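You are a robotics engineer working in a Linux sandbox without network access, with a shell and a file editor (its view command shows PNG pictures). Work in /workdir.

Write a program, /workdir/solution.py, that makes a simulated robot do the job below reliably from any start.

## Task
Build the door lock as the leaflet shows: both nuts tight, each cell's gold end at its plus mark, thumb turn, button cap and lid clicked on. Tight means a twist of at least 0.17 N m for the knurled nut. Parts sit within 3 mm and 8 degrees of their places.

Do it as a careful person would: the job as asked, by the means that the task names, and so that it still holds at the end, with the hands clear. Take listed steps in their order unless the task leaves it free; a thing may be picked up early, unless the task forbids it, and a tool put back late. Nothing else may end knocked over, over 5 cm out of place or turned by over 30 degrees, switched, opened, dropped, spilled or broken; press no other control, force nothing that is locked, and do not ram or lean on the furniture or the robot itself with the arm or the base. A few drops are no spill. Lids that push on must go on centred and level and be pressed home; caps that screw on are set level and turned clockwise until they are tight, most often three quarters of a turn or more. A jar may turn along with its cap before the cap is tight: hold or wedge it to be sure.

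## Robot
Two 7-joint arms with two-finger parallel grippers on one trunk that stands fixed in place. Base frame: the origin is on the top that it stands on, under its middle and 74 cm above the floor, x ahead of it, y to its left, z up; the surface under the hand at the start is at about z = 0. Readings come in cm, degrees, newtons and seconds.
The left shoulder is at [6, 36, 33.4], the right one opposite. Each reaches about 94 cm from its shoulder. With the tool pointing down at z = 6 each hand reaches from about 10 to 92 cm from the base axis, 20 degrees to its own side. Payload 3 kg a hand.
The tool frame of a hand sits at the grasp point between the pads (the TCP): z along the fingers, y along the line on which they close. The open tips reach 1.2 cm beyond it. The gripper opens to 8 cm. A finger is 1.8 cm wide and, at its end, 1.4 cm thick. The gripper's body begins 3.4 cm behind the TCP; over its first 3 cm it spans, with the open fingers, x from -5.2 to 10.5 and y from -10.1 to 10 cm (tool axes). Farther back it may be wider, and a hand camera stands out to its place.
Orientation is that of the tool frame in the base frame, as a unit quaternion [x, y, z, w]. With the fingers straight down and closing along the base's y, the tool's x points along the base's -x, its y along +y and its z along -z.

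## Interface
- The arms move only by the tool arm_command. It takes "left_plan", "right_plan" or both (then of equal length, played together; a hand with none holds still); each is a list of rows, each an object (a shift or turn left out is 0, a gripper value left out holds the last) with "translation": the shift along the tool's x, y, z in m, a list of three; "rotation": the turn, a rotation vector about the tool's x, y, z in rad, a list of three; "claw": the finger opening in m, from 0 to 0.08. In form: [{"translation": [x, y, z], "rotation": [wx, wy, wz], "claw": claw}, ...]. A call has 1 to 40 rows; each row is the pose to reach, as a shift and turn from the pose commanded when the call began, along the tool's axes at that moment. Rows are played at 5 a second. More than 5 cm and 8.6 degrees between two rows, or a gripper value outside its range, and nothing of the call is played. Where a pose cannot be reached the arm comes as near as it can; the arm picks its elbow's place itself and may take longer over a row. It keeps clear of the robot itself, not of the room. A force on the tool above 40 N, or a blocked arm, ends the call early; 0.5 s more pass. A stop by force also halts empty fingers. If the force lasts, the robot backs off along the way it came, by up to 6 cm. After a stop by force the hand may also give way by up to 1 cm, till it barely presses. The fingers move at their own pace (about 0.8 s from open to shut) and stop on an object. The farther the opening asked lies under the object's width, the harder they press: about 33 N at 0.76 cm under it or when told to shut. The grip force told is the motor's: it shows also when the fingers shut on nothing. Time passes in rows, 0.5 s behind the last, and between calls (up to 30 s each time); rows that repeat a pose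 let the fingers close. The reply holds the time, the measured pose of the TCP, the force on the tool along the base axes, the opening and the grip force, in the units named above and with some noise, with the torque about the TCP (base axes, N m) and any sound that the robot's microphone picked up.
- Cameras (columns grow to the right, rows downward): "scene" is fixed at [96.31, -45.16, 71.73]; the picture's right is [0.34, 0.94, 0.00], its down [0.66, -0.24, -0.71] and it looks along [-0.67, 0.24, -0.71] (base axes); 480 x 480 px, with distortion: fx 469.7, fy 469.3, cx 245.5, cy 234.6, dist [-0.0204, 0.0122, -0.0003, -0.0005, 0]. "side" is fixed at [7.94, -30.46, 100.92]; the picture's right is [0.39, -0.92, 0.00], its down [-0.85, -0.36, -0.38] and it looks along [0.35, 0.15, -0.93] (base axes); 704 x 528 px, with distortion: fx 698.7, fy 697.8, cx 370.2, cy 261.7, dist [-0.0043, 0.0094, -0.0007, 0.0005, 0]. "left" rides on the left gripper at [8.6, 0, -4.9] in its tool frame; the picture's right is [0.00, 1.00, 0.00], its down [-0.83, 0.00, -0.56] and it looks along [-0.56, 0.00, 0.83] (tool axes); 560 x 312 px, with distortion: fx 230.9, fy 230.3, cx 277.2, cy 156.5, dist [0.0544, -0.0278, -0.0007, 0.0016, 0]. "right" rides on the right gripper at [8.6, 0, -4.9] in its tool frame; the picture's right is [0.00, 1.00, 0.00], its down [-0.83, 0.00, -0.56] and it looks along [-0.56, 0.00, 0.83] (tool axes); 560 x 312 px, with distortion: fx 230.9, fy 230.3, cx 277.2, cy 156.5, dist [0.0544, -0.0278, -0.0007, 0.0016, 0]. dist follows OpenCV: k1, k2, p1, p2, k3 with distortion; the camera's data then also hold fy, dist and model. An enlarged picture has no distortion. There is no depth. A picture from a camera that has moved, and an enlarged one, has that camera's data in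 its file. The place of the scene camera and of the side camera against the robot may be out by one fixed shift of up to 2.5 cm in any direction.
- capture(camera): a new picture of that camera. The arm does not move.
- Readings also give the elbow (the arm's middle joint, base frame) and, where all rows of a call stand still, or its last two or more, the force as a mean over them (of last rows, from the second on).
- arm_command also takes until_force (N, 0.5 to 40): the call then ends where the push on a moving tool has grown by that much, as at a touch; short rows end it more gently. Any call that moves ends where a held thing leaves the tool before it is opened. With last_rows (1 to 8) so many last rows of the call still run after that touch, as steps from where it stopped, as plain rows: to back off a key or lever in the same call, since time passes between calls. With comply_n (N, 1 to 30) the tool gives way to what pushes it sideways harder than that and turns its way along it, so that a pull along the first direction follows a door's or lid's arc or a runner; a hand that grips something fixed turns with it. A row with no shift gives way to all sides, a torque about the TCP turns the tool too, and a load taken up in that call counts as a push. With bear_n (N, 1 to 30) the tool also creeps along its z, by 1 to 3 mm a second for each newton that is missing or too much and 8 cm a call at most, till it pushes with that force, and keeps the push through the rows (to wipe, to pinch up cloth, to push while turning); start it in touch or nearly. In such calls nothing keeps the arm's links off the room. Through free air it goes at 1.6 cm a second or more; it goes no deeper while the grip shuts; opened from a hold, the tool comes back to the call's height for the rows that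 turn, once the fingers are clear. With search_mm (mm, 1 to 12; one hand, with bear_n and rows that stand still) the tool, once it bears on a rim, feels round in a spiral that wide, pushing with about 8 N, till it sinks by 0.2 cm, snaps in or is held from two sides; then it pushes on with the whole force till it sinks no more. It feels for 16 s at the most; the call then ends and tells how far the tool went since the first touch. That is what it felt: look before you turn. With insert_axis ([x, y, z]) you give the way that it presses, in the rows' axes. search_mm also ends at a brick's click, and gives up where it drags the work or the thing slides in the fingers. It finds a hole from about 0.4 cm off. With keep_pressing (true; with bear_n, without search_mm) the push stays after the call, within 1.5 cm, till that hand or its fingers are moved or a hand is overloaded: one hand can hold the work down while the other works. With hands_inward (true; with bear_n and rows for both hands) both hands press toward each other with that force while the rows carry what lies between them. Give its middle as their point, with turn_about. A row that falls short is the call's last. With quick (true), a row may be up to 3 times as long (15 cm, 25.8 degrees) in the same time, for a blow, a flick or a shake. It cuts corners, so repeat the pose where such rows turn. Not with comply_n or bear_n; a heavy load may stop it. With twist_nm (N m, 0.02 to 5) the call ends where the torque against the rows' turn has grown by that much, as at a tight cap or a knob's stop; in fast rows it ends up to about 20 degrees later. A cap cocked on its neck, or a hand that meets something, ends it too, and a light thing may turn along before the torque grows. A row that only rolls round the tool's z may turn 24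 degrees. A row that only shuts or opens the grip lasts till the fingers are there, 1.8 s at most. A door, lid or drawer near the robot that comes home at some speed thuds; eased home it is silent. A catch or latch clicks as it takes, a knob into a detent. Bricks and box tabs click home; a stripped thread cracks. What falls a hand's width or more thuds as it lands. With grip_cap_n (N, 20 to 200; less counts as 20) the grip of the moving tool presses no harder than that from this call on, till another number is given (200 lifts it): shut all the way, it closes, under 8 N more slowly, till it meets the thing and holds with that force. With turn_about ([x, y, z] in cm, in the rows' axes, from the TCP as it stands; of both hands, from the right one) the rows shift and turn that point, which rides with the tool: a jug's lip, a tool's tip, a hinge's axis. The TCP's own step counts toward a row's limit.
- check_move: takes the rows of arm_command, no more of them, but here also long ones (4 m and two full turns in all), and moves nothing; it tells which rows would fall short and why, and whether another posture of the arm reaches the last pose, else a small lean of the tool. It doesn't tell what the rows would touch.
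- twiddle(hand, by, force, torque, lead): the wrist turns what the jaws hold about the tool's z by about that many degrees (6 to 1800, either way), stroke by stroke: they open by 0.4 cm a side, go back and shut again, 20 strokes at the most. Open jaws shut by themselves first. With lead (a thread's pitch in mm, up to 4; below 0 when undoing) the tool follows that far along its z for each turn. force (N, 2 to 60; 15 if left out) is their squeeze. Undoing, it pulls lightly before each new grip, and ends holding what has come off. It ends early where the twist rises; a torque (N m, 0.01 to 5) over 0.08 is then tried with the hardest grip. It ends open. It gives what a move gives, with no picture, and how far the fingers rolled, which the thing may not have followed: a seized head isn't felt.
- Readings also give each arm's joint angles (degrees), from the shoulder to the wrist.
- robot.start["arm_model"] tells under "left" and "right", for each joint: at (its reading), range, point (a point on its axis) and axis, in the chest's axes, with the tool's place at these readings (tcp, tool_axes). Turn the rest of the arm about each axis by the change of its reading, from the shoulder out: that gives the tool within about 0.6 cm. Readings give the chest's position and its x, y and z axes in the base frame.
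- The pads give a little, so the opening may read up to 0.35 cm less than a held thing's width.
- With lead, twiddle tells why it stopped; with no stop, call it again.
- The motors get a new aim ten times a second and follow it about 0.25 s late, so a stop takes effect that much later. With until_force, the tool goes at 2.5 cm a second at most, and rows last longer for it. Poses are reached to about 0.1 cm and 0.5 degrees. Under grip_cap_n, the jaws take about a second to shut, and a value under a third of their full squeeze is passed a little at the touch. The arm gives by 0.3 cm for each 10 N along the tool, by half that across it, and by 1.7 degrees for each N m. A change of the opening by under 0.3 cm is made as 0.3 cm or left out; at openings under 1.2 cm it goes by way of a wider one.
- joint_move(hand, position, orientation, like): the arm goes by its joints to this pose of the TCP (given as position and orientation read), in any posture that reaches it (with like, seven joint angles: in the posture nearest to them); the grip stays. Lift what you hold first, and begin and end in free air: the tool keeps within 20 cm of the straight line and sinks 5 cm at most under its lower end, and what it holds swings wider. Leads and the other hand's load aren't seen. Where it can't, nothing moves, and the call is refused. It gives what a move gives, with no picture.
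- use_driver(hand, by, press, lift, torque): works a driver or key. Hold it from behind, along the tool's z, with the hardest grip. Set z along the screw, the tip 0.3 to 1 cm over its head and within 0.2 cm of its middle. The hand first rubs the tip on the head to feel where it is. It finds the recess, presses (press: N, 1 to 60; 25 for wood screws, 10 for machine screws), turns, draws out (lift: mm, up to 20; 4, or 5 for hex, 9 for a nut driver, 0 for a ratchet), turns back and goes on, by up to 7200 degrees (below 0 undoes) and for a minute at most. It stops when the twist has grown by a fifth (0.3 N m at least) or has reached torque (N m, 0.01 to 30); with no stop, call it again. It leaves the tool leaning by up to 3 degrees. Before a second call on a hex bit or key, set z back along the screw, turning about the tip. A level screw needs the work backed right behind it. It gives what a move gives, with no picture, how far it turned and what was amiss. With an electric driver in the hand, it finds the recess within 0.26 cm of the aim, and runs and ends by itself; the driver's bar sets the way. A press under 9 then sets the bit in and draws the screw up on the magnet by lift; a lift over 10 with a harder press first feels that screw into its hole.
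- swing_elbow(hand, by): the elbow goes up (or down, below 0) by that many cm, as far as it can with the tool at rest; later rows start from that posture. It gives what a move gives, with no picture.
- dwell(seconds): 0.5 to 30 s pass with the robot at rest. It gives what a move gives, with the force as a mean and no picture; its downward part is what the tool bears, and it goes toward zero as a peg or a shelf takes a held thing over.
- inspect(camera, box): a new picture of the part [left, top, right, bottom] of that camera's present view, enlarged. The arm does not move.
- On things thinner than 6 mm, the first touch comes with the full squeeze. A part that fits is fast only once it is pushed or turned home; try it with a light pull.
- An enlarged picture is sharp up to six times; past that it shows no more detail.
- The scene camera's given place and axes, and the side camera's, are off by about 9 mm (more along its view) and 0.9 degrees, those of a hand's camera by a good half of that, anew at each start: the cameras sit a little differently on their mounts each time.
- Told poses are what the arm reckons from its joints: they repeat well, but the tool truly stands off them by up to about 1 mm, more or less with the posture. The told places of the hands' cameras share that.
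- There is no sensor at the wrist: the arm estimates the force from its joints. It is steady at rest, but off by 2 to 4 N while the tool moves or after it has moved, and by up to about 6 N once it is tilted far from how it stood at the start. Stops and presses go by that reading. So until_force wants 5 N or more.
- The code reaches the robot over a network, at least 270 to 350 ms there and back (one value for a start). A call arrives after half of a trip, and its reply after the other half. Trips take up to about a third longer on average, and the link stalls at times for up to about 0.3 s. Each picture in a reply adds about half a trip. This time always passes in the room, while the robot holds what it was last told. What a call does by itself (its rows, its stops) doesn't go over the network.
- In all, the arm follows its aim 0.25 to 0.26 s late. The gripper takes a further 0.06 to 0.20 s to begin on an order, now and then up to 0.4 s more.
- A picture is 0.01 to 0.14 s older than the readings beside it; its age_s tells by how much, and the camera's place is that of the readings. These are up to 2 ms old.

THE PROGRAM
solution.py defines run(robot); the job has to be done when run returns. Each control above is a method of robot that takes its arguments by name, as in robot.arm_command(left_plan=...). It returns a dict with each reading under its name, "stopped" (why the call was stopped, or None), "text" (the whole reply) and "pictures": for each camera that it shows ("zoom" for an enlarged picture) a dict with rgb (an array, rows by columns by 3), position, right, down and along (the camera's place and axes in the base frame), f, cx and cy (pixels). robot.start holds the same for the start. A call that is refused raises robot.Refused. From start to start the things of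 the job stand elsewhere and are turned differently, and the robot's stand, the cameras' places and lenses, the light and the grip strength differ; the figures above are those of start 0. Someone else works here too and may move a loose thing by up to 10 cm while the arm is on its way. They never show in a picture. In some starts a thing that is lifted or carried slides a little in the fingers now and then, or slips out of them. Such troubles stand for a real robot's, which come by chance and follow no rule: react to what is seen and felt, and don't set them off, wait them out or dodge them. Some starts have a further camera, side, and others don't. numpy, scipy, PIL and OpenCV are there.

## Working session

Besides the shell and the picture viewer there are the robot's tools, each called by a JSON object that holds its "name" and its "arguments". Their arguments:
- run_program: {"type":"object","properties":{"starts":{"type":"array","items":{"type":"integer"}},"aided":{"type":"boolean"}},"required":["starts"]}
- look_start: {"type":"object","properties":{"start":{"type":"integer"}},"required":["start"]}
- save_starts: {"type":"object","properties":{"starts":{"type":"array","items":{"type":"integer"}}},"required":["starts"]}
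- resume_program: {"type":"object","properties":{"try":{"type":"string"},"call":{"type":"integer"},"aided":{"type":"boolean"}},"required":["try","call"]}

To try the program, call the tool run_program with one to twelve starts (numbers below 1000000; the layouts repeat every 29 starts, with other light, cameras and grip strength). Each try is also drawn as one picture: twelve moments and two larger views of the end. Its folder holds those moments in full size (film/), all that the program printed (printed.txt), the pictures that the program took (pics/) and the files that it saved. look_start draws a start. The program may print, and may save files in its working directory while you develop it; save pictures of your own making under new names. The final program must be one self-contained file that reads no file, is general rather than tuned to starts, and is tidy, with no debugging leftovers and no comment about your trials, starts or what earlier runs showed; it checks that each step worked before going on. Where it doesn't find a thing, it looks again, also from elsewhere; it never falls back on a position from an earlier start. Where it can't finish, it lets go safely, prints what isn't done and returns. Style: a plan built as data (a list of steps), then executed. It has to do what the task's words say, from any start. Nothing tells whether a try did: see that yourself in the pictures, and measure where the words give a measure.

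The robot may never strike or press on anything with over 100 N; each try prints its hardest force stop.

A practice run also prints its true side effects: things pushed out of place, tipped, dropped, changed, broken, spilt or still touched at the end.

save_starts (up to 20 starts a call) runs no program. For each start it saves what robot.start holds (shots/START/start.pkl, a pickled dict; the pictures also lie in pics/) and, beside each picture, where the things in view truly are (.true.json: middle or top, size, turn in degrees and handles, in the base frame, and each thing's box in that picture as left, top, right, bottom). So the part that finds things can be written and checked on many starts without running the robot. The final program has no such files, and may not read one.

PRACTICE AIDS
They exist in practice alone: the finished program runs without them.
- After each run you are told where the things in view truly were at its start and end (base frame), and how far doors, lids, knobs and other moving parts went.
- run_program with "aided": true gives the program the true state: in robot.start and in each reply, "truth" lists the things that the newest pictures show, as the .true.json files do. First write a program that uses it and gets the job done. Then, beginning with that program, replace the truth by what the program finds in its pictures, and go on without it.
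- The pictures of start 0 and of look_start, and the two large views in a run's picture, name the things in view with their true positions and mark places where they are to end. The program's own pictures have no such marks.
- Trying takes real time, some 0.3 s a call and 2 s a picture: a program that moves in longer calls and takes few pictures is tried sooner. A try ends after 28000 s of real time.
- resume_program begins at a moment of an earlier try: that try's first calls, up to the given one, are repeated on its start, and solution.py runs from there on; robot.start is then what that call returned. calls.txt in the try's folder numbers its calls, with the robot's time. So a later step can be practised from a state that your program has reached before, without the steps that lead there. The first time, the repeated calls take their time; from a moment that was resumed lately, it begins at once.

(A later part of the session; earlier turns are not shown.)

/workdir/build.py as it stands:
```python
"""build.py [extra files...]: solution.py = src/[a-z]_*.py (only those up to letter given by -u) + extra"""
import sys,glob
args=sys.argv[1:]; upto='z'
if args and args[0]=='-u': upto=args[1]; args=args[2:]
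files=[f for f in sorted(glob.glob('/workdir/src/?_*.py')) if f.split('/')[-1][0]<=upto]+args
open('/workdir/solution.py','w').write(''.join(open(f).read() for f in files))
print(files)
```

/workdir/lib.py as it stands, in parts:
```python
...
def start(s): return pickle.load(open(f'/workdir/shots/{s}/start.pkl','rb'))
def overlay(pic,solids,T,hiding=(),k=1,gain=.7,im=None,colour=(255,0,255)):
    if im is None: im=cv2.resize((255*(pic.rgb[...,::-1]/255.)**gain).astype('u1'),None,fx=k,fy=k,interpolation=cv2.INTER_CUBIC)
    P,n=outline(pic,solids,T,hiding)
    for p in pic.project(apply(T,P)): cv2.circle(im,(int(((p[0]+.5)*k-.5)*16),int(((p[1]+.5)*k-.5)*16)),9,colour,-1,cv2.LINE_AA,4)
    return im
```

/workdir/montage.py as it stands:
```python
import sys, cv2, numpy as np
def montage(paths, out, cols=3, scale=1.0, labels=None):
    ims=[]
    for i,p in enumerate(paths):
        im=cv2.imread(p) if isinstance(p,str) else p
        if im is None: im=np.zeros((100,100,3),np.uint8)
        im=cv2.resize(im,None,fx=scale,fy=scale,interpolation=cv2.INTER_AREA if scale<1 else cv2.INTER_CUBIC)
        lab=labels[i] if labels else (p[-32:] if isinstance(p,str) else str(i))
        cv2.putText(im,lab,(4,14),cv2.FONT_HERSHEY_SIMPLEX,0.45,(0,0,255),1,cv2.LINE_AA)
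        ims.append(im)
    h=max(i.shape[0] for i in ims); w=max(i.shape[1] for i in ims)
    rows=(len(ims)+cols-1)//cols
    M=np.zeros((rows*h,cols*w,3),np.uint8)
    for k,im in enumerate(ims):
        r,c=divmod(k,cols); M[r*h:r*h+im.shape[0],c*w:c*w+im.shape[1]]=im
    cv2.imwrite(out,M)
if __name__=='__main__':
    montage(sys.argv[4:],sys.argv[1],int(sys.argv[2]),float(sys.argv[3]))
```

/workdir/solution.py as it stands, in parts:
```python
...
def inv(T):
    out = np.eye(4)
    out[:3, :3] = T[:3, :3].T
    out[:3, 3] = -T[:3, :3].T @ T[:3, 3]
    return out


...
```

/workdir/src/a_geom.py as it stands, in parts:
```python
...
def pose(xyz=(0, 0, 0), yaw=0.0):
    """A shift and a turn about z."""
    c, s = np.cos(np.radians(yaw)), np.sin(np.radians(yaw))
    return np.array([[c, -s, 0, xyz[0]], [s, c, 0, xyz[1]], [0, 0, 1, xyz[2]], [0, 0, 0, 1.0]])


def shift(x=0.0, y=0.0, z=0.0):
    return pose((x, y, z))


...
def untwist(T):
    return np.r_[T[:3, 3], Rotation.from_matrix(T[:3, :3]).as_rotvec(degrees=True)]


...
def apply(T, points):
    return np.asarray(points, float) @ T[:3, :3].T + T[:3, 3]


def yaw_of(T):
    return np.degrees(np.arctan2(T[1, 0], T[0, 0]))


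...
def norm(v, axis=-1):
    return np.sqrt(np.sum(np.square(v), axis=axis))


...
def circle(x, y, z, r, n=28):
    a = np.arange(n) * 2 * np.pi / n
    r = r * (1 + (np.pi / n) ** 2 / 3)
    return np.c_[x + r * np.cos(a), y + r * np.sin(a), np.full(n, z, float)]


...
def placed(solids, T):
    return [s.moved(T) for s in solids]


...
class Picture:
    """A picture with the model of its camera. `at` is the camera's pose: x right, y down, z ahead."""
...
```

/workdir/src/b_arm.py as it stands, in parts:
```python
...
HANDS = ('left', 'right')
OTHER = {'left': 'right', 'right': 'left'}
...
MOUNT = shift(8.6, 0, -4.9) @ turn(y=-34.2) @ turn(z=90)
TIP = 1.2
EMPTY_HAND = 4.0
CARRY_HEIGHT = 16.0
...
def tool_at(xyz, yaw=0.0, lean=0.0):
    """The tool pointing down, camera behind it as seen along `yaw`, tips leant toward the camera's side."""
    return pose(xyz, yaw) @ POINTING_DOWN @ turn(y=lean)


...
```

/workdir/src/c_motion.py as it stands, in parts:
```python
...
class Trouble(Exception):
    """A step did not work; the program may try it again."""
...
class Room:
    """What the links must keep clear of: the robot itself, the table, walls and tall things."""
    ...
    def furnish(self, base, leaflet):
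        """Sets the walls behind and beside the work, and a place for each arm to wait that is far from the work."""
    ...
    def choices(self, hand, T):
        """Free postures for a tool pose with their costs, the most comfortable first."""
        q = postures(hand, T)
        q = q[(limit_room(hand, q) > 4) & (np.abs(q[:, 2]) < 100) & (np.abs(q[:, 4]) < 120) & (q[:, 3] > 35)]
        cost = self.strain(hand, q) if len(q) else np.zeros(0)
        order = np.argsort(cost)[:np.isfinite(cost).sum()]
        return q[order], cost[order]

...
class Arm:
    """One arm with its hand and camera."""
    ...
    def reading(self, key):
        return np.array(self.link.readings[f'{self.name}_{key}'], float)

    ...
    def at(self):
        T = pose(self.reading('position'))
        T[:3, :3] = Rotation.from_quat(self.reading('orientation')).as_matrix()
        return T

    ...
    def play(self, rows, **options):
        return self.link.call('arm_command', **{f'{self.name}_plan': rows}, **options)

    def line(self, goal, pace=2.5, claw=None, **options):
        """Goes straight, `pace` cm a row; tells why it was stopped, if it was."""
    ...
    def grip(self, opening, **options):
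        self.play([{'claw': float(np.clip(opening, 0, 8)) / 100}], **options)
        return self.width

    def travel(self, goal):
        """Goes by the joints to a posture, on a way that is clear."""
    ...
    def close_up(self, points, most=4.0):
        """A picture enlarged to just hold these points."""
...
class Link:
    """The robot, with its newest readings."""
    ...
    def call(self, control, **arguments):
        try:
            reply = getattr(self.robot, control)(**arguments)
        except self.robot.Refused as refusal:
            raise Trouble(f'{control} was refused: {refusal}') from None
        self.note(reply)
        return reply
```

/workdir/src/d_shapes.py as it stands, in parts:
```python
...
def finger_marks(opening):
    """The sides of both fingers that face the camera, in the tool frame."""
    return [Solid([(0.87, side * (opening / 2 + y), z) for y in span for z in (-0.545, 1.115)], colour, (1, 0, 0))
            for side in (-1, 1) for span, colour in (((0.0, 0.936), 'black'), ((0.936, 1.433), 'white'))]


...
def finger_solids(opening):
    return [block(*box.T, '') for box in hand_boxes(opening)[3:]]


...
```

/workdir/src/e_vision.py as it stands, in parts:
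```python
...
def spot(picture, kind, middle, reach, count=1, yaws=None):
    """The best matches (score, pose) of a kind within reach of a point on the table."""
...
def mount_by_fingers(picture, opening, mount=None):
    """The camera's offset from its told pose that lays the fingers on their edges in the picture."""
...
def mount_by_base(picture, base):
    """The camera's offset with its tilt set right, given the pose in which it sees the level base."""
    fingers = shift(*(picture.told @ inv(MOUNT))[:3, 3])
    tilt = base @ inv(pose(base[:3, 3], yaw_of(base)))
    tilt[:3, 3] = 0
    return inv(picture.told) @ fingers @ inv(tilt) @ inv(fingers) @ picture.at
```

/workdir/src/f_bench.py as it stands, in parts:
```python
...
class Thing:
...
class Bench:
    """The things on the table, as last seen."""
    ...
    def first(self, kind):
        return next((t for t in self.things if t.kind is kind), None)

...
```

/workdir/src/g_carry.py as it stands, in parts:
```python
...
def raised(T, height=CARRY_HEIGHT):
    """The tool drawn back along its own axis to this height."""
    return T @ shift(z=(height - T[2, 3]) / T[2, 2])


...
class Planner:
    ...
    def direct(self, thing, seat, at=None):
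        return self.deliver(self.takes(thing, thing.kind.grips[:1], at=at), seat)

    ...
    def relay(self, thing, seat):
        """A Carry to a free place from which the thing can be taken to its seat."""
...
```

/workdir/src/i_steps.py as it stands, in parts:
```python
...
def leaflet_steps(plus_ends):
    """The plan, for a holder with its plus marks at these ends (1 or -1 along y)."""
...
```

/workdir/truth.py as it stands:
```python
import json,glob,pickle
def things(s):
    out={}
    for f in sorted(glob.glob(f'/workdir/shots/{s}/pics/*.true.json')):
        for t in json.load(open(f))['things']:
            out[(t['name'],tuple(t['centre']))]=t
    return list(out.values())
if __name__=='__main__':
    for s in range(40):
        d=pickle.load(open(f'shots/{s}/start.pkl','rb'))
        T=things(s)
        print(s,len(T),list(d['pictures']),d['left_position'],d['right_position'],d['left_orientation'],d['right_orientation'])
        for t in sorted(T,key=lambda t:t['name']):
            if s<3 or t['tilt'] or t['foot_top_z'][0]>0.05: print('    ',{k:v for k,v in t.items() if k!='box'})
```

View /workdir/view/a.png

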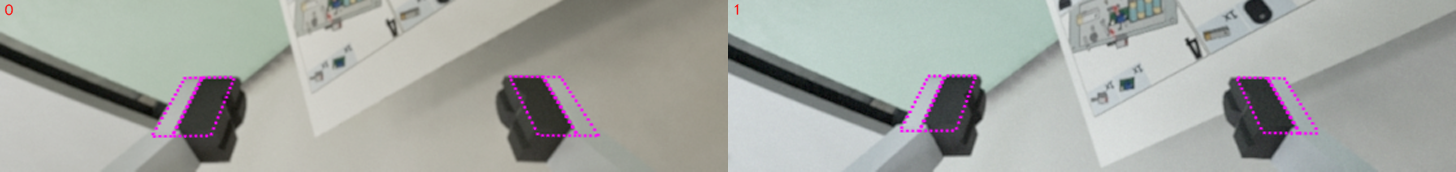

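```bash
cd /workdir; cat > src/j_work.py <<'EOF'


# ---------------------------------------------------------------- handling the parts

ON_TABLE = (0.6, 0.6, 0.02, 0.05, 0.05, 6)
IN_HAND = (0.08, 0.03, 0.05, 0.4, 1.0, 0.5)
BASE_PLAY = (0.15, 0.15, 0.08, 0.1, 0.1, 0.2)


class Builder:
    def __init__(self, robot):
        self.room, self.bench = Room(), Bench()
        self.link = Link(robot, self.room)
        self.arms = {hand: Arm(hand, self.link, self.room) for hand in HANDS}
        self.planner = Planner(self.room, self.bench)

    @property
    def base(self):
        return self.bench.first(BASE)

    # -- moving

    def rise(self, arm):
        if arm.tool[2, 3] < CARRY_HEIGHT - 1:
            arm.line(raised(shift(*arm.bias) @ arm.aim))

    def park(self, arm):
        if np.abs(arm.q - self.room.parked[arm.name]).max() > 5:
            self.rise(arm)
            arm.travel(self.room.parked[arm.name])

    def go(self, arm, posture):
        self.park(self.arms[OTHER[arm.name]])
        self.rise(arm)
        arm.travel(posture)

    def go_look(self, hands, point, distances, leans=(30, 15)):
        """Brings a hand's camera over a point."""
        options = []
        for hand, distance, lean, yaw in itertools.product(hands, distances, leans, range(0, 360, 45)):
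            tool = tool_at((0, 0, 0), yaw + yaw_of(self.base.at), lean)
            tool = shift(*(point - apply(tool @ MOUNT, [0, 0, distance]))) @ tool
            q, cost = self.room.choices(hand, tool)
            if len(q):
                options.append((cost[0] + (yaw % 180 > 0) + (30 - lean) / 10, hand, q[0]))
        if not options:
            raise Trouble('no hand can look there')
        _, hand, q = min(options, key=lambda option: option[0])
        self.go(self.arms[hand], q)
        return self.arms[hand]

    # -- measuring

    def hiding(self, arm, thing, extra=()):
        return [*self.bench.solids(thing.xy, thing.kind.radius + 10, [thing]),
                *placed(finger_solids(arm.width), arm.tool), *extra]

    def calibrate(self, arm):
        """Finds how the camera sits on the hand, from the fingers and the level base, and where the base is."""
        self.go_look([arm.name], self.base.at[:3, 3], (23, 27))
        arm.grip(7)
        whole = arm.picture()
        arm.mount, _ = mount_by_fingers(whole, arm.width)
        score, base = max(spot(whole, BASE, self.base.xy, 7, yaws=yaw_of(self.base.at) + np.array([-5, 0, 5])),
                          key=lambda hit: hit[0], default=(0, None))
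        if score < 0.4:
            raise Trouble('the base is not in view')
        base, _ = fit([(whole, [])], BASE.solids, base, (1, 1, 0.3, 1, 1, 3), 0.8)
        pictures = [arm.close_up(apply(base, [(x * side, y, 2) for x in (0, 11) for y in (-6, 6)])) for side in (-1, 1)]
        marks = arm.close_up(apply(arm.tool, np.vstack([m.points for m in finger_marks(arm.width)])))
        for _ in range(3):
            arm.mount, fingers = mount_by_fingers(marks, arm.width, arm.mount)
            for picture in (whole, *pictures):
                picture.at = picture.told @ arm.mount
            base, found = fit([(p, []) for p in (whole, *pictures)], BASE.solids, base, (1, 1, 1, 2, 2, 3))
            arm.mount = mount_by_base(whole, base)
        trace('calibrated', arm.name, untwist(arm.mount), base[:3, 3], yaw_of(base), fingers, found)
        self.base.at = pose((*base[:2, 3], 0), yaw_of(base))

    def measure(self, arm, picture, thing, reach):
        thing.at, found = fit([(picture, self.hiding(arm, thing))], thing.kind.solids, thing.at, ON_TABLE, reach)
        trace('measure', thing.kind.name, thing.at[:3, 3], yaw_of(thing.at), found)
        return found

    # -- taking and putting

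    def take(self, carry):
        """Takes the thing up, and tells its pose in the tool's frame."""
        arm, thing = self.arms[carry.hand], carry.thing
        self.go(arm, carry.take.above)
        arm.grip(carry.take.opening)
        thing.at = carry.take.part
        self.measure(arm, arm.picture(), thing, 0.6)
        tool = thing.at @ carry.hold
        arm.line(raised(tool, max(thing.kind.height + TIP + 1, tool[2, 3] + 2.5)))
        self.measure(arm, arm.close_up(thing.points), thing, 0.25)
        tool = thing.at @ carry.hold
        if arm.line(tool, 0.8, until_force=12):
            raise Trouble(f'the hand met something over the {thing.kind.name}')
        trace('at grasp', untwist(inv(tool) @ arm.tool))
        held = inv(arm.tool) @ thing.at
        width = arm.grip(0)
        trace('grip', width, carry.width, arm.reading('grip_force'))
        if not -0.45 < width - carry.width < 0.3:
            raise Trouble(f'the {thing.kind.name} is not between the fingers')
        planned = inv(carry.hold)
        held = shift(*(held - planned)[:3, 3] * [1, 0, 1]) @ planned
        arm.load = max(EMPTY_HAND, norm(apply(held, thing.kind.points)).max() + 1)
        self.rise(arm)
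        return held

    def in_hand(self, arm, picture, kind, held):
        solids = placed(kind.solids, held)
        views = [(picture, placed(finger_solids(arm.width), arm.tool))]
        seen, found = fit(views, solids, arm.tool, IN_HAND, 0.2)
        loose, found2 = fit(views, solids, arm.tool, (0.5, 0.05, 0.5, 1, 10, 1), 0.5)
        trace('in hand', untwist(inv(arm.tool) @ seen), found, untwist(inv(arm.tool) @ loose), found2)
        return inv(arm.tool) @ seen @ held

    def let_go(self, arm, carry, held):
        carry.thing.at = arm.tool @ held
        arm.grip(carry.put.opening)
        arm.load = EMPTY_HAND

    def set_down(self, carry, held):
        arm, goal = self.arms[carry.hand], carry.put.part
        arm.travel(carry.put.above)
        arm.line(shift(z=0.8) @ goal @ inv(held))
        arm.line(shift(z=-0.03) @ goal @ inv(held), 0.2, until_force=8)
        self.let_go(arm, carry, held)
        carry.thing.at = goal
        self.rise(arm)

    def insert(self, carry, held, step):
        arm, thing = self.arms[carry.hand], carry.thing
        host = self.bench.first(COVER) if step.kind is CAP else self.base
        seat = inv(self.base.at @ (COVER_SEAT if step.kind is CAP else np.eye(4))) @ carry.put.part
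        arm.travel(carry.put.above)
        hover = shift(z=step.entry - step.stop + 1.3) @ host.at @ seat @ inv(held)
        arm.line(hover @ shift(x=-max(0.0, 2.5 * (step.kind.radius - 3.5))) if step.kind.radius > 4 else hover)
        thing.at = arm.tool @ held
        around = apply(host.at @ seat, np.vstack([circle(0, 0, z, step.kind.radius + 2.5) for z in (-1, 0.5)]))
        picture = arm.close_up(np.vstack([around, thing.points]))
        held = self.in_hand(arm, picture, step.kind, held)
        thing.at = arm.tool @ held
        there, found = fit([(picture, self.hiding(arm, host, thing.solids))], host.kind.solids, host.at, BASE_PLAY, 0.25)
        trace('host', untwist(inv(host.at) @ there), found)
        goal = pose((there @ seat)[:3, 3], yaw_of(there @ seat)) @ inv(held)
        if step.kind.radius > 4:
            arm.line(shift(z=step.entry - step.stop + 1.3) @ goal)
        arm.line(shift(z=step.entry - step.stop + 0.25) @ goal, 0.3)
        trace('over seat', (arm.tool - goal)[:3, 3], arm.reading('force'))
        stopped = arm.line(shift(z=-0.1) @ goal, 0.15, until_force=8)
        trace('down', stopped, (arm.tool - goal)[:3, 3], arm.reading('force'), said(self.link))
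        if arm.tool[2, 3] - goal[2, 3] > 0.15:
            arm.play([{}] * 3, bear_n=10, search_mm=3)
            arm.aim = arm.at
            trace('searched', (arm.tool - goal)[:3, 3], arm.reading('force'), said(self.link))
        if step.finish == 'screw':
            self.screw(arm, goal)
        self.let_go(arm, carry, held)
        thing.at, thing.fitted = shift(z=-step.stop) @ host.at @ seat, True
        if step.finish == 'press':
            self.press(arm, thing)
        arm.line(raised(shift(*arm.bias) @ arm.aim, 12))
        seen, found = fit([(arm.close_up(thing.points), self.hiding(arm, thing))], thing.kind.solids, thing.at,
                          (0.3, 0.3, 0.3, 3, 3, 3), 0.3)
        trace('seated', untwist(inv(thing.at) @ seen), found)
        if step.kind is COVER:
            thing.at = pose((*seen[:2, 3], thing.at[2, 3]), yaw_of(seen))

    def press(self, arm, thing):
        top = shift(z=thing.kind.height + TIP) @ thing.at
        tool = shift(*(top - arm.tool)[:3, 3]) @ shift(*arm.bias) @ arm.aim
        arm.line(shift(z=1.2) @ tool)
        arm.grip(0)
        arm.line(shift(z=-0.2) @ tool, 0.2, until_force=8)
        trace('touch', (arm.tool - tool)[:3, 3], arm.reading('force'), said(self.link))
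        arm.play([{}] * 8, bear_n=30)
        arm.aim = arm.at
        trace('pressed', (arm.tool - tool)[:3, 3], arm.reading('force'), said(self.link))

    def screw(self, arm, goal):
        for _ in range(3):
            self.link.call('twiddle', hand=arm.name, by=720, force=30, torque=0.22, lead=1.0)
            arm.aim = arm.at
            trace('twiddle', (arm.tool - goal)[:3, 3], arm.reading('force'), arm.q, said(self.link))
            break

    def do(self, step):
        seat = self.base.at @ step.seat @ shift(z=step.stop)
        while True:
            things = self.bench.loose(step.kind)
            carries = [c for c in (self.planner.direct(t, seat) for t in things) if c]
            if carries:
                carry = min(carries, key=lambda c: c.cost)
                trace('==', step.kind.name, carry.hand, carry.cost, self.link.readings['t'])
                return self.insert(carry, self.take(carry), step)
            carry = next((c for c in (self.planner.relay(t, seat) for t in things) if c), None)
            if not carry:
                raise Trouble(f'no hand can reach the {step.kind.name}')
            trace('== relay', step.kind.name, carry.hand, carry.cost, self.link.readings['t'])
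            self.set_down(carry, self.take(carry))
EOF
cat > exp/dev.py <<'EOF'

import pickle, time as _time, traceback
LOG=[]; NOTE=['']; CALLS=[0]
def said(link): return ' | '.join(l for l in link.readings['text'].split('\n') if not l.startswith(('t:','left_','right_','chest','left joints','right joints')))[:400]
def _f(a):
    if isinstance(a,np.ndarray): return '['+' '.join(f'{x:.2f}' for x in a.ravel())+']'
    return f'{a:.2f}' if isinstance(a,(float,np.floating)) else str(a)
def trace(*a): print(f'{CALLS[0]}:',*map(_f,a)); NOTE[0]=a[0]
_call=Link.call
def _logged(self,control,**k):
    CALLS[0]+=1; r=_call(self,control,**k)
    for c,p in r.get('pictures',{}).items():
        LOG.append(dict(call=CALLS[0],cam=k.get('camera'),box=k.get('box'),pic=dict(p,rgb=cv2.imencode('.png',p['rgb'])[1]),read={a:b for a,b in self.readings.items() if a not in('pictures','arm_model')},state=STATE()))
    return r
Link.call=_logged
B=[None]
def STATE():
    b=B[0]
    return b and dict(things=[(t.kind.name,t.at.copy(),t.fitted) for t in b.bench.things],mount={h:a.mount.copy() for h,a in b.arms.items()})
def save(): pickle.dump(LOG,open('log.pkl','wb'))
_KIND={'dead bolt':BOLT,'round buzzer':BUZZER,'worm motor':MOTOR,'large gear':LARGE_GEAR,'small gear':SMALL_GEAR,'circuit board':BOARD,'lock cover':COVER,'teal cell':CELL,'knurled nut':NUT,'thumb turn':TURN,'red button cap':CAP,'battery lid':LID}
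def truth_things(robot):
    out={}
    for t in robot.start['truth']:
        if t['name'] in _KIND:
            k=_KIND[t['name']]; z=t['centre'][2]-t['size'][2]/2; T=pose((*t['centre'][:2],z if z>.12 else 0),t['yaw'])
            out[tuple(t['centre'])]=Thing(k,T@shift(-1.12) if k is MOTOR else T)
    return list(out.values())
EOF
cat > exp/t3.py <<'EOF'

def run(robot):
    b=B[0]=Builder(robot)
    pics=[Picture(p) for c,p in robot.start['pictures'].items() if c in('side','scene')]
    s,P=max((h for p in pics for h in spot(p,BASE,(33,0),45)),key=lambda h:h[0]); trace('base',s,P[:3,3],yaw_of(P))
    b.bench.things=[Thing(BASE,P,True)]+truth_things(robot); print(len(b.bench.things))
    b.room.furnish(P,P@shift(2.3,24))
    try:
        for h in HANDS: b.calibrate(b.arms[h])
        b.room.furnish(b.base.at,b.base.at@shift(2.3,25.7))
        for st in leaflet_steps((1,-1,1,-1)):
            try: b.do(st)
            except Trouble as e:
                trace('TROUBLE',e); break
        for a in b.arms.values(): b.rise(a)
    except Exception: traceback.print_exc(file=__import__('sys').stdout)
    save()
EOF
python build.py exp/dev.py exp/t3.py
```

```text
['/workdir/src/a_geom.py', '/workdir/src/b_arm.py', '/workdir/src/c_motion.py', '/workdir/src/d_shapes.py', '/workdir/src/e_vision.py', '/workdir/src/f_bench.py', '/workdir/src/g_carry.py', '/workdir/src/i_steps.py', '/workdir/src/j_work.py', 'exp/dev.py', 'exp/t3.py']
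```

{"name": "run_program", "arguments": {"starts": [16], "aided": true}}

```text
start 16: the program ran to its end; ended at 609 s after 313 calls; force stops 1, the hardest at 40 N; side effects: dl cover is still touched; picture: runs/009_start16/film.png
truly, at the start (base frame, cm): dead bolt middle [22.6, 16.9, 0.7], turned 93.0 degrees; round buzzer middle [44.2, 15.8, 0.7], turned -15.0 degrees; worm motor middle [40.3, 51.1, 0.9], turned -20.0 degrees; large gear middle [65.4, 33.0, 0.8], turned -76.0 degrees; small gear middle [54.9, 35.7, 0.8], turned -67.0 degrees; circuit board middle [67.2, 48.2, 0.8], turned -146.0 degrees; lock cover middle [15.9, -6.6, 2.3], turned 40.0 degrees; teal cell middle [68.4, 24.6, 0.7], turned 173.0 degrees; teal cell middle [61.6, 17.7, 0.7], turned 13.0 degrees; teal cell middle [57.2, 15.7, 0.7], turned 37.0 degrees; teal cell middle [51.7, 20.4, 1.2], turned -126.0 degrees; knurled nut middle [23.8, 7.6, 0.7], turned -59.0 degrees; knurled nut middle [32.5, 5.9, 0.7], turned -121.0 degrees; thumb turn middle [40.6, -3.6, 1.1], turned 59.0 degrees; red button cap middle [44.0, 2.5, 0.6], turned 13.0 degrees; battery lid middle [50.8, 9.3, 1.6], turned -42.0 degrees
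truly, at the end (base frame, cm): dead bolt middle [32.3, 20.8, 2.3], turned -135.0 degrees; round buzzer middle [38.3, 17.5, 2.3], turned -137.0 degrees; worm motor middle [40.9, 21.5, 2.5], turned -135.0 degrees; large gear middle [37.8, 21.5, 3.0], turned -31.0 degrees; small gear middle [36.3, 19.0, 3.0], turned -77.0 degrees; circuit board middle [36.8, 26.6, 3.0], turned -135.0 degrees; lock cover middle [15.9, -6.6, 13.5], turned 32.0 degrees; teal cell middle [46.6, 31.6, 2.3], turned -135.0 degrees; teal cell middle [45.1, 30.5, 2.3], turned 45.0 degrees; teal cell middle [43.8, 29.2, 2.3], turned -135.0 degrees; teal cell middle [42.6, 27.8, 2.3], turned 45.0 degrees; knurled nut middle [23.8, 7.6, 0.7], turned -59.0 degrees; knurled nut middle [32.5, 5.9, 0.7], turned -121.0 degrees; thumb turn middle [40.6, -3.6, 1.1], turned 59.0 degrees; red button cap middle [44.0, 2.5, 0.6], turned 13.0 degrees; battery lid middle [50.8, 9.3, 1.6], turned -42.0 degrees
.51 33.10 0.00] -75.36 0.61
274: measure large gear [65.40 33.30 -0.01] -75.04 0.63
275: at grasp [0.01 -0.05 0.00 -0.14 -0.18 0.00]
276: grip 1.48 1.70 [37.80]
280: in hand [0.07 -0.02 0.07 0.09 1.35 -0.00] 0.71 [0.20 -0.02 -0.01 0.32 2.42 0.01] 0.71
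280: host [-0.20 0.13 -0.05 0.01 0.02 0.04] 0.65
281: over seat [0.03 -0.01 4.76] [1.50 0.40 -0.70]
282: down stopped in row 3 (left hand): the force on the tool changed by as much as was asked; the commanded pose now lies on the row's line, as far along as the tool got [0.03 -0.01 4.62] [1.80 1.30 -0.60] stops so far: 1, the hardest at 40 N | stopped in row 3 (left hand): the force on the tool changed by as much as was asked; the commanded pose now lies on the row's line, as far along as the tool got
283: searched [-0.27 0.07 0.13] [-0.30 0.20 -1.50] the left tool went since the first touch: [-0.31, 0.11, -4.51] | stops so far: 1, the hardest at 40 N | stopped in row 3 (left hand): it sank and bears again, or is held from two sides; the commanded pose is now the measured one
286: seated [0.19 0.11 0.09 -0.08 -2.44 0.77] 0.68
286: == small gear left 8.97 566.20
290: measure small gear [55.09 35.77 0.00] -66.44 0.65
292: measure small gear [54.96 35.93 -0.01] -65.00 0.85
293: at grasp [-0.01 0.04 -0.03 -0.04 0.16 -0.01]
294: grip 1.19 1.30 [37.50]
298: in hand [0.06 -0.01 0.08 0.01 0.99 0.00] 0.67 [-0.21 0.00 0.23 0.06 0.07 -0.01] 0.81
298: host [-0.17 0.12 -0.12 0.01 0.01 -0.01] 0.71
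299: over seat [-0.01 0.04 1.96] [1.20 -1.20 -0.90]
300: down stopped in row 5 (left hand): the force on the tool changed by as much as was asked; the commanded pose now lies on the row's line, as far along as the tool got [0.00 0.01 1.84] [0.40 0.20 -2.00] stops so far: 1, the hardest at 40 N | stopped in row 5 (left hand): the force on the tool changed by as much as was asked; the commanded pose now lies on the row's line, as far along as the tool got
301: searched [-0.03 0.22 0.13] [0.10 0.20 0.30] the left tool went since the first touch: [-0.02, 0.21, -1.7] | stops so far: 1, the hardest at 40 N | stopped in row 3 (left hand): it sank and bears again, or is held from two sides; the commanded pose is now the measured one
304: seated [0.07 0.25 -0.09 0.21 -0.47 0.34] 0.91
304: == cover left 8.77 595.00
308: measure cover [16.10 -6.57 -0.02] 40.91 0.55
310: measure cover [15.98 -6.52 -0.02] 40.14 0.37
311: at grasp [-0.02 -0.01 0.02 0.13 -0.11 -0.19]
312: grip 3.68 4.20 [38.40]
312: TROUBLE the cover is not between the fingers
```

```bash
cd /workdir; cut -c1-260 runs/009_start16/printed.txt | sed 's/the force on the tool changed by as much as was asked; the commanded pose now lies on the row.s line, as far along as the tool got/F/g' | head -150
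```

```text
0: base 0.84 [39.27 22.24 0.00] -134.92
17
13: calibrated left [-0.24 0.07 1.24 -0.30 0.18 0.04] [40.17 25.29 -0.06] -134.80 0.77 0.80
29: calibrated right [-0.50 0.03 -0.65 -0.21 0.18 0.18] [39.98 25.25 0.00] -134.86 0.67 0.92
29: == cell left 19.06 52.90
42: measure cell [68.45 24.65 -0.00] 173.29 0.62
44: measure cell [68.27 24.66 -0.01] 172.84 0.84
45: at grasp [-0.01 0.01 0.01 0.24 0.21 -0.05]
46: grip 4.90 5.00 [37.90]
50: in hand [0.02 0.03 0.10 -0.23 0.01 0.01] 0.68 [-0.17 -0.01 0.33 0.33 -5.84 0.35] 0.92
50: host [-0.19 0.05 -0.08 0.01 -0.03 0.01] 0.75
51: over seat [0.01 -0.02 0.71] [0.20 -1.80 -1.00]
52: down stopped in row 6 (left hand): F [0.06 0.01 0.15] [0.60 -1.70 -0.10] stopped in row 6 (left hand): the force on the tool ch
53: searched [0.06 -0.07 0.18] [2.30 -2.40 -0.10] the left tool went since the first touch: [-0.01, -0.06, 0.0] | stops so far: 1, the hardest at 40 N | stopped in row 3 (left hand): the force on the tool passed its limit at 40 N (the readings are from after t
57: touch [0.02 -0.03 0.53] [2.70 -0.90 1.00] stops so far: 1, the hardest at 40 N | stopped in row 7 (left hand): F
58: pressed [0.02 -0.08 -0.01] [-5.40 -3.00 30.50] stops so far: 1, the hardest at 40 N
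60: seated [0.88 0.11 1.49 0.05 1.37 0.05] 0.80
60: == relay cell right 13.01 128.10
76: measure cell [61.45 17.69 -0.00] 13.54 0.92
78: measure cell [61.46 17.70 -0.01] 12.67 0.85
79: at grasp [0.02 -0.03 0.08 -0.16 -0.02 -0.15]
80: grip 1.28 1.40 [37.50]
87: == cell right 15.72 184.90
90: measure cell [31.75 -4.35 -0.00] 45.36 0.95
92: measure cell [31.69 -4.43 -0.01] 45.27 0.89
93: at grasp [-0.04 -0.01 -0.02 -0.26 0.02 0.09]
94: grip 4.90 5.00 [38.20]
99: in hand [-0.06 -0.00 0.06 0.17 -0.02 -0.12] 0.98 [-0.12 0.02 0.12 0.19 -0.86 -0.20] 1.00
99: host [0.04 0.05 -0.01 0.01 0.01 -0.02] 0.77
100: over seat [0.04 0.03 0.74] [-0.30 -1.20 1.60]
101: down None [0.04 0.03 0.16] [0.50 -0.90 4.10] stops so far: 1, the hardest at 40 N
102: searched [-0.15 0.09 0.17] [0.30 -2.10 0.70] the right tool went since the first touch: [-0.21, 0.06, 0.0] | stops so far: 1, the hardest at 40 N | stopped in row 3 (right hand): it sank and bears again, or is held from two sides; the commanded pose is no
106: touch [0.06 0.02 0.36] [-0.60 0.20 0.10] stops so far: 1, the hardest at 40 N | stopped in row 7 (right hand): F
107: pressed [0.09 0.09 0.05] [-8.20 -15.10 29.90] stops so far: 1, the hardest at 40 N
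109: seated [-0.01 0.14 -0.03 0.84 -0.05 0.84] 0.99
109: == relay cell right 10.67 227.40
113: measure cell [57.10 15.68 -0.00] 37.72 0.85
115: measure cell [57.07 15.67 -0.01] 37.29 0.88
116: at grasp [-0.02 -0.02 -0.02 -0.10 -0.21 -0.25]
117: grip 1.28 1.40 [38.60]
124: == cell right 15.64 255.20
127: measure cell [31.48 -4.63 -0.00] -135.04 0.92
129: measure cell [31.51 -4.56 -0.01] -134.90 0.89
130: at grasp [0.02 0.00 0.03 0.11 0.04 0.08]
131: grip 4.90 5.00 [37.30]
136: in hand [-0.04 -0.03 0.06 0.13 -0.01 -0.05] 0.99 [-0.10 -0.01 0.11 0.19 -0.77 -0.27] 0.98
136: host [0.07 0.05 -0.03 -0.01 0.00 -0.05] 0.74
137: over seat [0.04 -0.01 0.72] [-0.10 -1.50 0.70]
138: down None [0.05 0.09 0.20] [-1.90 -3.30 5.20] stops so far: 1, the hardest at 40 N
139: searched [-0.09 0.14 0.23] [-0.10 -2.50 0.00] the right tool went since the first touch: [-0.16, 0.04, 0.01] | stops so far: 1, the hardest at 40 N | stopped in row 3 (right hand): it sank and bears again, or is held from two sides; the commanded pose is 
143: touch [-0.02 0.02 0.28] [-0.80 -0.60 1.20] stops so far: 1, the hardest at 40 N | stopped in row 8 (right hand): F
144: pressed [0.12 0.14 0.05] [-7.50 -13.00 31.10] stops so far: 1, the hardest at 40 N
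146: seated [0.15 -0.01 -0.20 1.86 0.50 2.01] 0.78
146: == relay cell right 8.06 297.60
151: measure cell [51.60 20.42 0.50] -130.66 0.50
153: measure cell [51.60 20.30 0.50] -125.93 0.87
154: at grasp [0.03 -0.05 -0.12 0.11 -0.04 -0.18]
155: grip 1.28 1.40 [37.80]
162: == cell right 15.58 327.40
166: measure cell [31.59 -4.46 -0.00] 46.45 0.92
168: measure cell [31.50 -4.48 -0.02] 45.27 0.89
169: at grasp [-0.02 0.02 0.04 -0.06 -0.15 -0.27]
170: grip 4.90 5.00 [37.80]
175: in hand [0.03 -0.02 -0.01 0.16 -0.07 -0.00] 0.96 [0.01 -0.03 -0.03 0.35 1.86 0.34] 0.95
175: host [0.05 0.03 -0.00 0.05 0.01 -0.05] 0.80
176: over seat [0.02 -0.01 0.75] [-1.00 -2.20 0.30]
177: down None [0.04 0.06 0.33] [0.40 -1.60 7.10] stops so far: 1, the hardest at 40 N
178: searched [-0.16 -0.00 0.31] [2.00 -8.40 11.10] the right tool went since the first touch: [-0.24, -0.07, 0.0] | stops so far: 1, the hardest at 40 N
182: touch [-0.22 0.21 0.34] [-0.60 -0.80 1.20] stops so far: 1, the hardest at 40 N | stopped in row 6 (right hand): F
183: pressed [-0.19 0.26 0.09] [-8.30 -16.20 32.40] stops so far: 1, the hardest at 40 N
185: seated [-0.02 0.02 -0.02 1.57 -0.09 1.37] 0.97
185: == buzzer right 9.08 379.90
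190: measure buzzer [44.04 15.68 -0.00] 119.79 1.00
192: measure buzzer [44.04 15.65 -0.01] 122.36 0.98
193: at grasp [-0.01 -0.07 -0.06 0.05 0.10 0.00]
194: grip 1.28 1.40 [38.20]
198: in hand [-0.05 -0.01 0.02 0.05 -0.04 -0.00] 0.82 [-0.23 0.01 0.09 0.11 2.80 -0.00] 0.91
198: host [0.06 -0.00 -0.06 0.00 0.00 0.00] 0.91
199: over seat [-0.05 -0.05 0.66] [0.50 -2.00 1.40]
200: down None [-0.04 0.04 -0.01] [-0.40 -2.60 1.60] stops so far: 1, the hardest at 40 N
203: seated [-0.04 0.01 -0.06 -0.10 1.64 -0.03] 0.96
203: == bolt right 11.63 408.70
208: measure bolt [22.53 16.78 -0.00] 92.49 0.88
210: measure bolt [22.50 16.81 -0.01] 93.09 0.87
211: at grasp [-0.02 -0.07 -0.00 0.24 -0.07 0.01]
212: grip 1.94 2.00 [38.20]
216: in hand [0.00 -0.00 0.05 -0.03 0.02 0.28] 0.91 [-0.05 -0.00 0.09 -0.27 -0.32 0.34] 0.92
216: host [0.07 0.02 -0.02 0.02 0.03 -0.07] 0.82
217: over seat [0.04 0.02 1.28] [0.00 -1.40 0.10]
218: down stopped in row 6 (right hand): F [-0.00 -0.00 0.98] [-0.70 -1.90 -1.30] stops so far: 1, the hardest at 40 N | stopped in
219: searched [-0.01 -0.09 0.00] [-0.40 -0.60 0.00] the right tool went since the first touch: [-0.02, -0.1, 0.0] | stops so far: 1, the hardest at 40 N | stopped in row 3 (right hand): it sank and bears again, or is held from two sides; the commanded pose is 
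222: seated [0.20 0.07 -0.19 -0.46 -0.42 -0.31] 0.98
222: == board left 10.33 442.50
235: measure board [67.30 48.25 -0.01] -144.96 0.87
237: measure board [67.22 48.16 -0.02] -146.35 0.66
238: at grasp [-0.00 -0.01 0.02 -0.07 0.21 -0.32]
239: grip 1.30 1.40 [38.30]
244: in hand [0.03 0.00 0.03 -0.01 -0.21 0.05] 0.27 [-0.14 0.01 0.47 0.17 -0.69 -0.16] 0.94
244: host [-0.18 0.06 -0.13 -0.01 0.02 0.05] 0.70
245: over seat [0.00 -0.02 0.99] [1.50 -1.90 -0.30]
246: down stopped in row 7 (left hand): F [-0.02 -0.02 0.37] [0.10 -2.70 -1.00] stops so far: 1, the hardest at 40 N | stopped in r
247: searched [-0.14 -0.04 0.31] [-0.50 -1.30 -0.30] the left tool went since the first touch: [-0.13, -0.02, -0.03] | stops so far: 1, the hardest at 40 N | stopped in row 3 (left hand): it sank and bears again, or is held from two sides; the commanded pose i
250: seated [-0.20 0.06 -0.13 0.16 0.37 0.50] 0.99
250: == motor left 9.27 499.60
254: measure motor [39.40 51.53 -0.00] -19.63 0.71
256: measure motor [39.10 51.58 -0.01] -19.32 0.74
257: at grasp [-0.06 0.03 -0.04 0.09 -0.13 0.26]
258: grip 1.71 1.80 [38.40]
262: in hand [-0.02 -0.00 0.01 0.03 0.23 0.02] 0.66 [-0.29 0.01 0.16 0.03 -0.58 0.20] 0.87
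262: host [-0.06 0.07 0.08 0.00 -0.01 0.05] 0.34
263: over seat [-0.05 -0.04 0.63] [0.70 -0.90 0.60]
264: down stopped in row 6 (left hand): F [0.06 0.02 0.25] [-0.40 -1.30 -0.10] stops so far: 1, the hardest at 40 N | stopped in ro
265: searched [0.31 0.21 -0.13] [0.70 -1.20 -0.80] the left tool went since the first touch: [0.25, 0.2, -0.39] | stops so far: 1, the hardest at 40 N | stopped in row 3 (left hand): it sank and bears again, or is held from two sides; the commanded pose is now
268: seated [-0.11 0.17 -0.21 0.33 -1.26 -0.35] 0.96
268: == large gear left 7.41 534.50
272: measure large gear [65.51 33.10 0.00] -75.36 0.61
274: measure large gear [65.40 33.30 -0.01] -75.04 0.63
275: at grasp [0.01 -0.05 0.00 -0.14 -0.18 0.00]
276: grip 1.48 1.70 [37.80]
280: in hand [0.07 -0.02 0.07 0.09 1.35 -0.00] 0.71 [0.20 -0.02 -0.01 0.32 2.42 0.01] 0.71
280: host [-0.20 0.13 -0.05 0.01 0.02 0.04] 0.65
281: over seat [0.03 -0.01 4.76] [1.50 0.40 -0.70]
282: down stopped in row 3 (left hand): F [0.03 -0.01 4.62] [1.80 1.30 -0.60] stops so far: 1, the hardest at 40 N | stopped in row
283: searched [-0.27 0.07 0.13] [-0.30 0.20 -1.50] the left tool went since the first touch: [-0.31, 0.11, -4.51] | stops so far: 1, the hardest at 40 N | stopped in row 3 (left hand): it sank and bears again, or is held from two sides; the commanded pose is n
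286: seated [0.19 0.11 0.09 -0.08 -2.44 0.77] 0.68
286: == small gear left 8.97 566.20
290: measure small gear [55.09 35.77 0.00] -66.44 0.65
292: measure small gear [54.96 35.93 -0.01] -65.00 0.85
293: at grasp [-0.01 0.04 -0.03 -0.04 0.16 -0.01]
294: grip 1.19 1.30 [37.50]
298: in hand [0.06 -0.01 0.08 0.01 0.99 0.00] 0.67 [-0.21 0.00 0.23 0.06 0.07 -0.01] 0.81
298: host [-0.17 0.12 -0.12 0.01 0.01 -0.01] 0.71
299: over seat [-0.01 0.04 1.96] [1.20 -1.20 -0.90]
300: down stopped in row 5 (left hand): F [0.00 0.01 1.84] [0.40 0.20 -2.00] stops so far: 1, the hardest at 40 N | stopped in row 
301: searched [-0.03 0.22 0.13] [0.10 0.20 0.30] the left tool went since the first touch: [-0.02, 0.21, -1.7] | stops so far: 1, the hardest at 40 N | stopped in row 3 (left hand): it sank and bears again, or is held from two sides; the commanded pose is now 
304: seated [0.07 0.25 -0.09 0.21 -0.47 0.34] 0.91
304: == cover left 8.77 595.00
308: measure cover [16.10 -6.57 -0.02] 40.91 0.55
310: measure cover [15.98 -6.52 -0.02] 40.14 0.37
311: at grasp [-0.02 -0.01 0.02 0.13 -0.11 -0.19]
312: grip 3.68 4.20 [38.40]
312: TROUBLE the cover is not between the fingers
```

View /workdir/runs/009_start16/film.png

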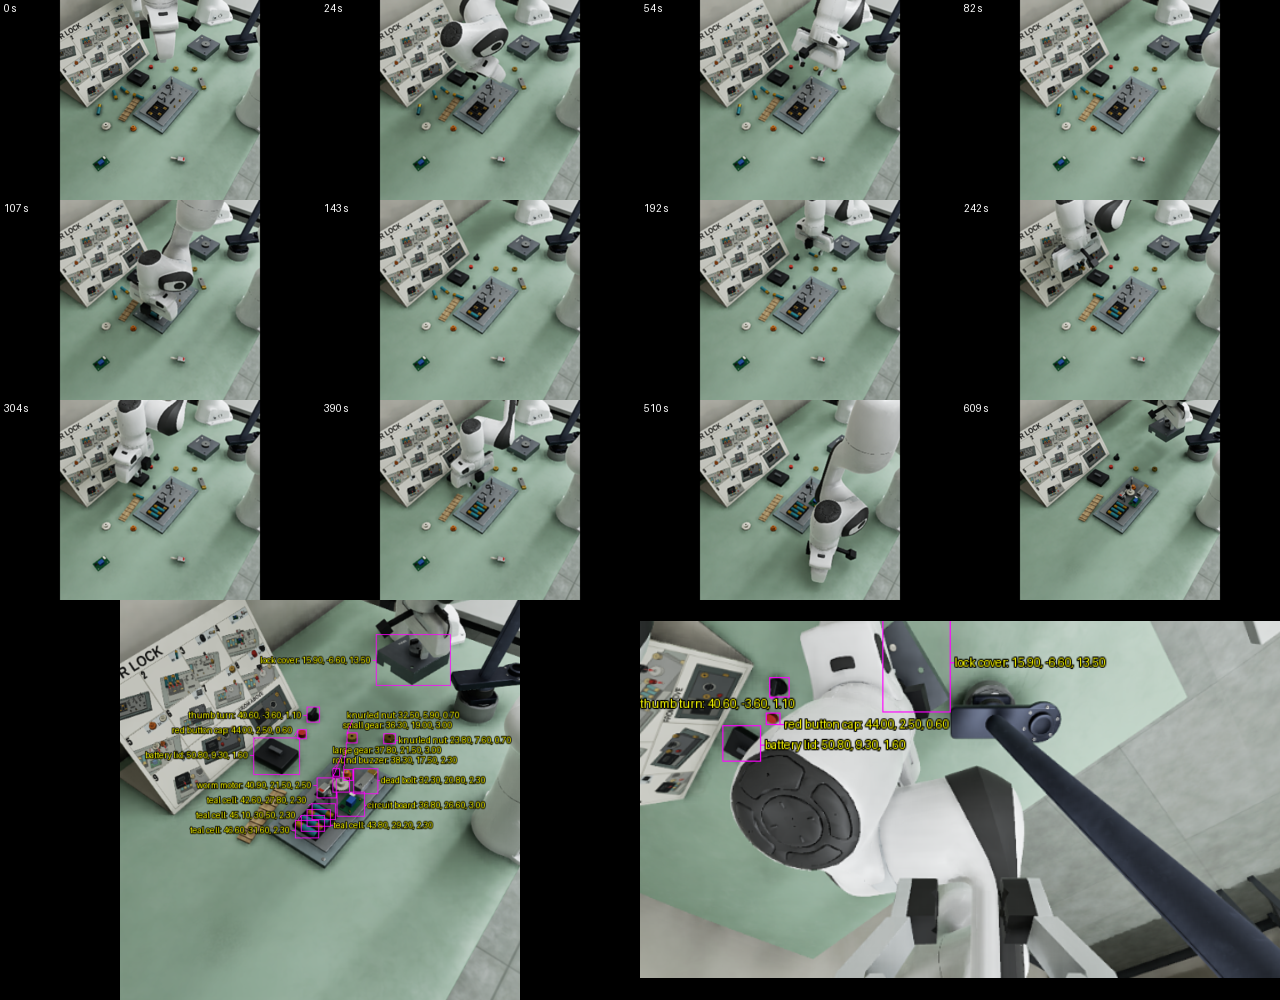

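```bash
cd /workdir; cat >> lib.py <<'EOF'
KINDS={k.name:k for k in (BASE,CELL,BUZZER,BOLT,BOARD,MOTOR,LARGE_GEAR,SMALL_GEAR,COVER,NUT,CAP,TURN,LID,RACK,LEAFLET)}
def load(run):
    L=pickle.load(open(glob.glob(f'/workdir/runs/{run:03d}_*/log.pkl' if isinstance(run,int) else f'/workdir/runs/{run}/log.pkl')[0],'rb')); out={}
    for e in L: out[e['call']]=e
    return out
def pic(e,mount=None):
    p=Picture(dict(e['pic'],rgb=cv2.imdecode(e['pic']['rgb'],1)))
    if e['cam'] in HANDS: p.at=p.told@(e['state']['mount'][e['cam']] if mount is None else mount); p.tool=p.told@inv(MOUNT); p.opening=e['read'][e['cam']+'_gripper_width']
    return p
def state(e): return [Thing(KINDS[n],T,f) for n,T,f in e['state']['things']]
def draw(e,k=1,mount=None):
    p=pic(e,mount); th=[t for t in state(e) if t.kind is not LEAFLET]; im=None; F=placed(finger_solids(p.opening),p.tool) if e['cam'] in HANDS else []
    for t in th: im=overlay(p,t.kind.solids,t.at,[s for u in th if u is not t and norm(u.xy-t.xy)<20 for s in u.solids]+F,k,im=im)
    return overlay(p,finger_marks(p.opening),p.tool,(),k,im=im,colour=(0,255,255)) if F else im
EOF
cat > show.py <<'EOF'
from lib import *
# show.py run cols scale calls...   (negative call: no overlay)
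L=load(int(sys.argv[1]) if sys.argv[1].isdigit() else sys.argv[1]); cs=[int(c) for c in sys.argv[4:]]; k=float(sys.argv[3])
montage([draw(L[c],k) if c>0 else cv2.resize(pic(L[-c]).rgb[...,::-1],None,fx=k,fy=k,interpolation=cv2.INTER_CUBIC) for c in cs],'view/a.png',int(sys.argv[2]),1,[str(c) for c in cs])
EOF
python show.py 9 2 1.4 244 262 280 298 216 175
```

```text
(no output)
```

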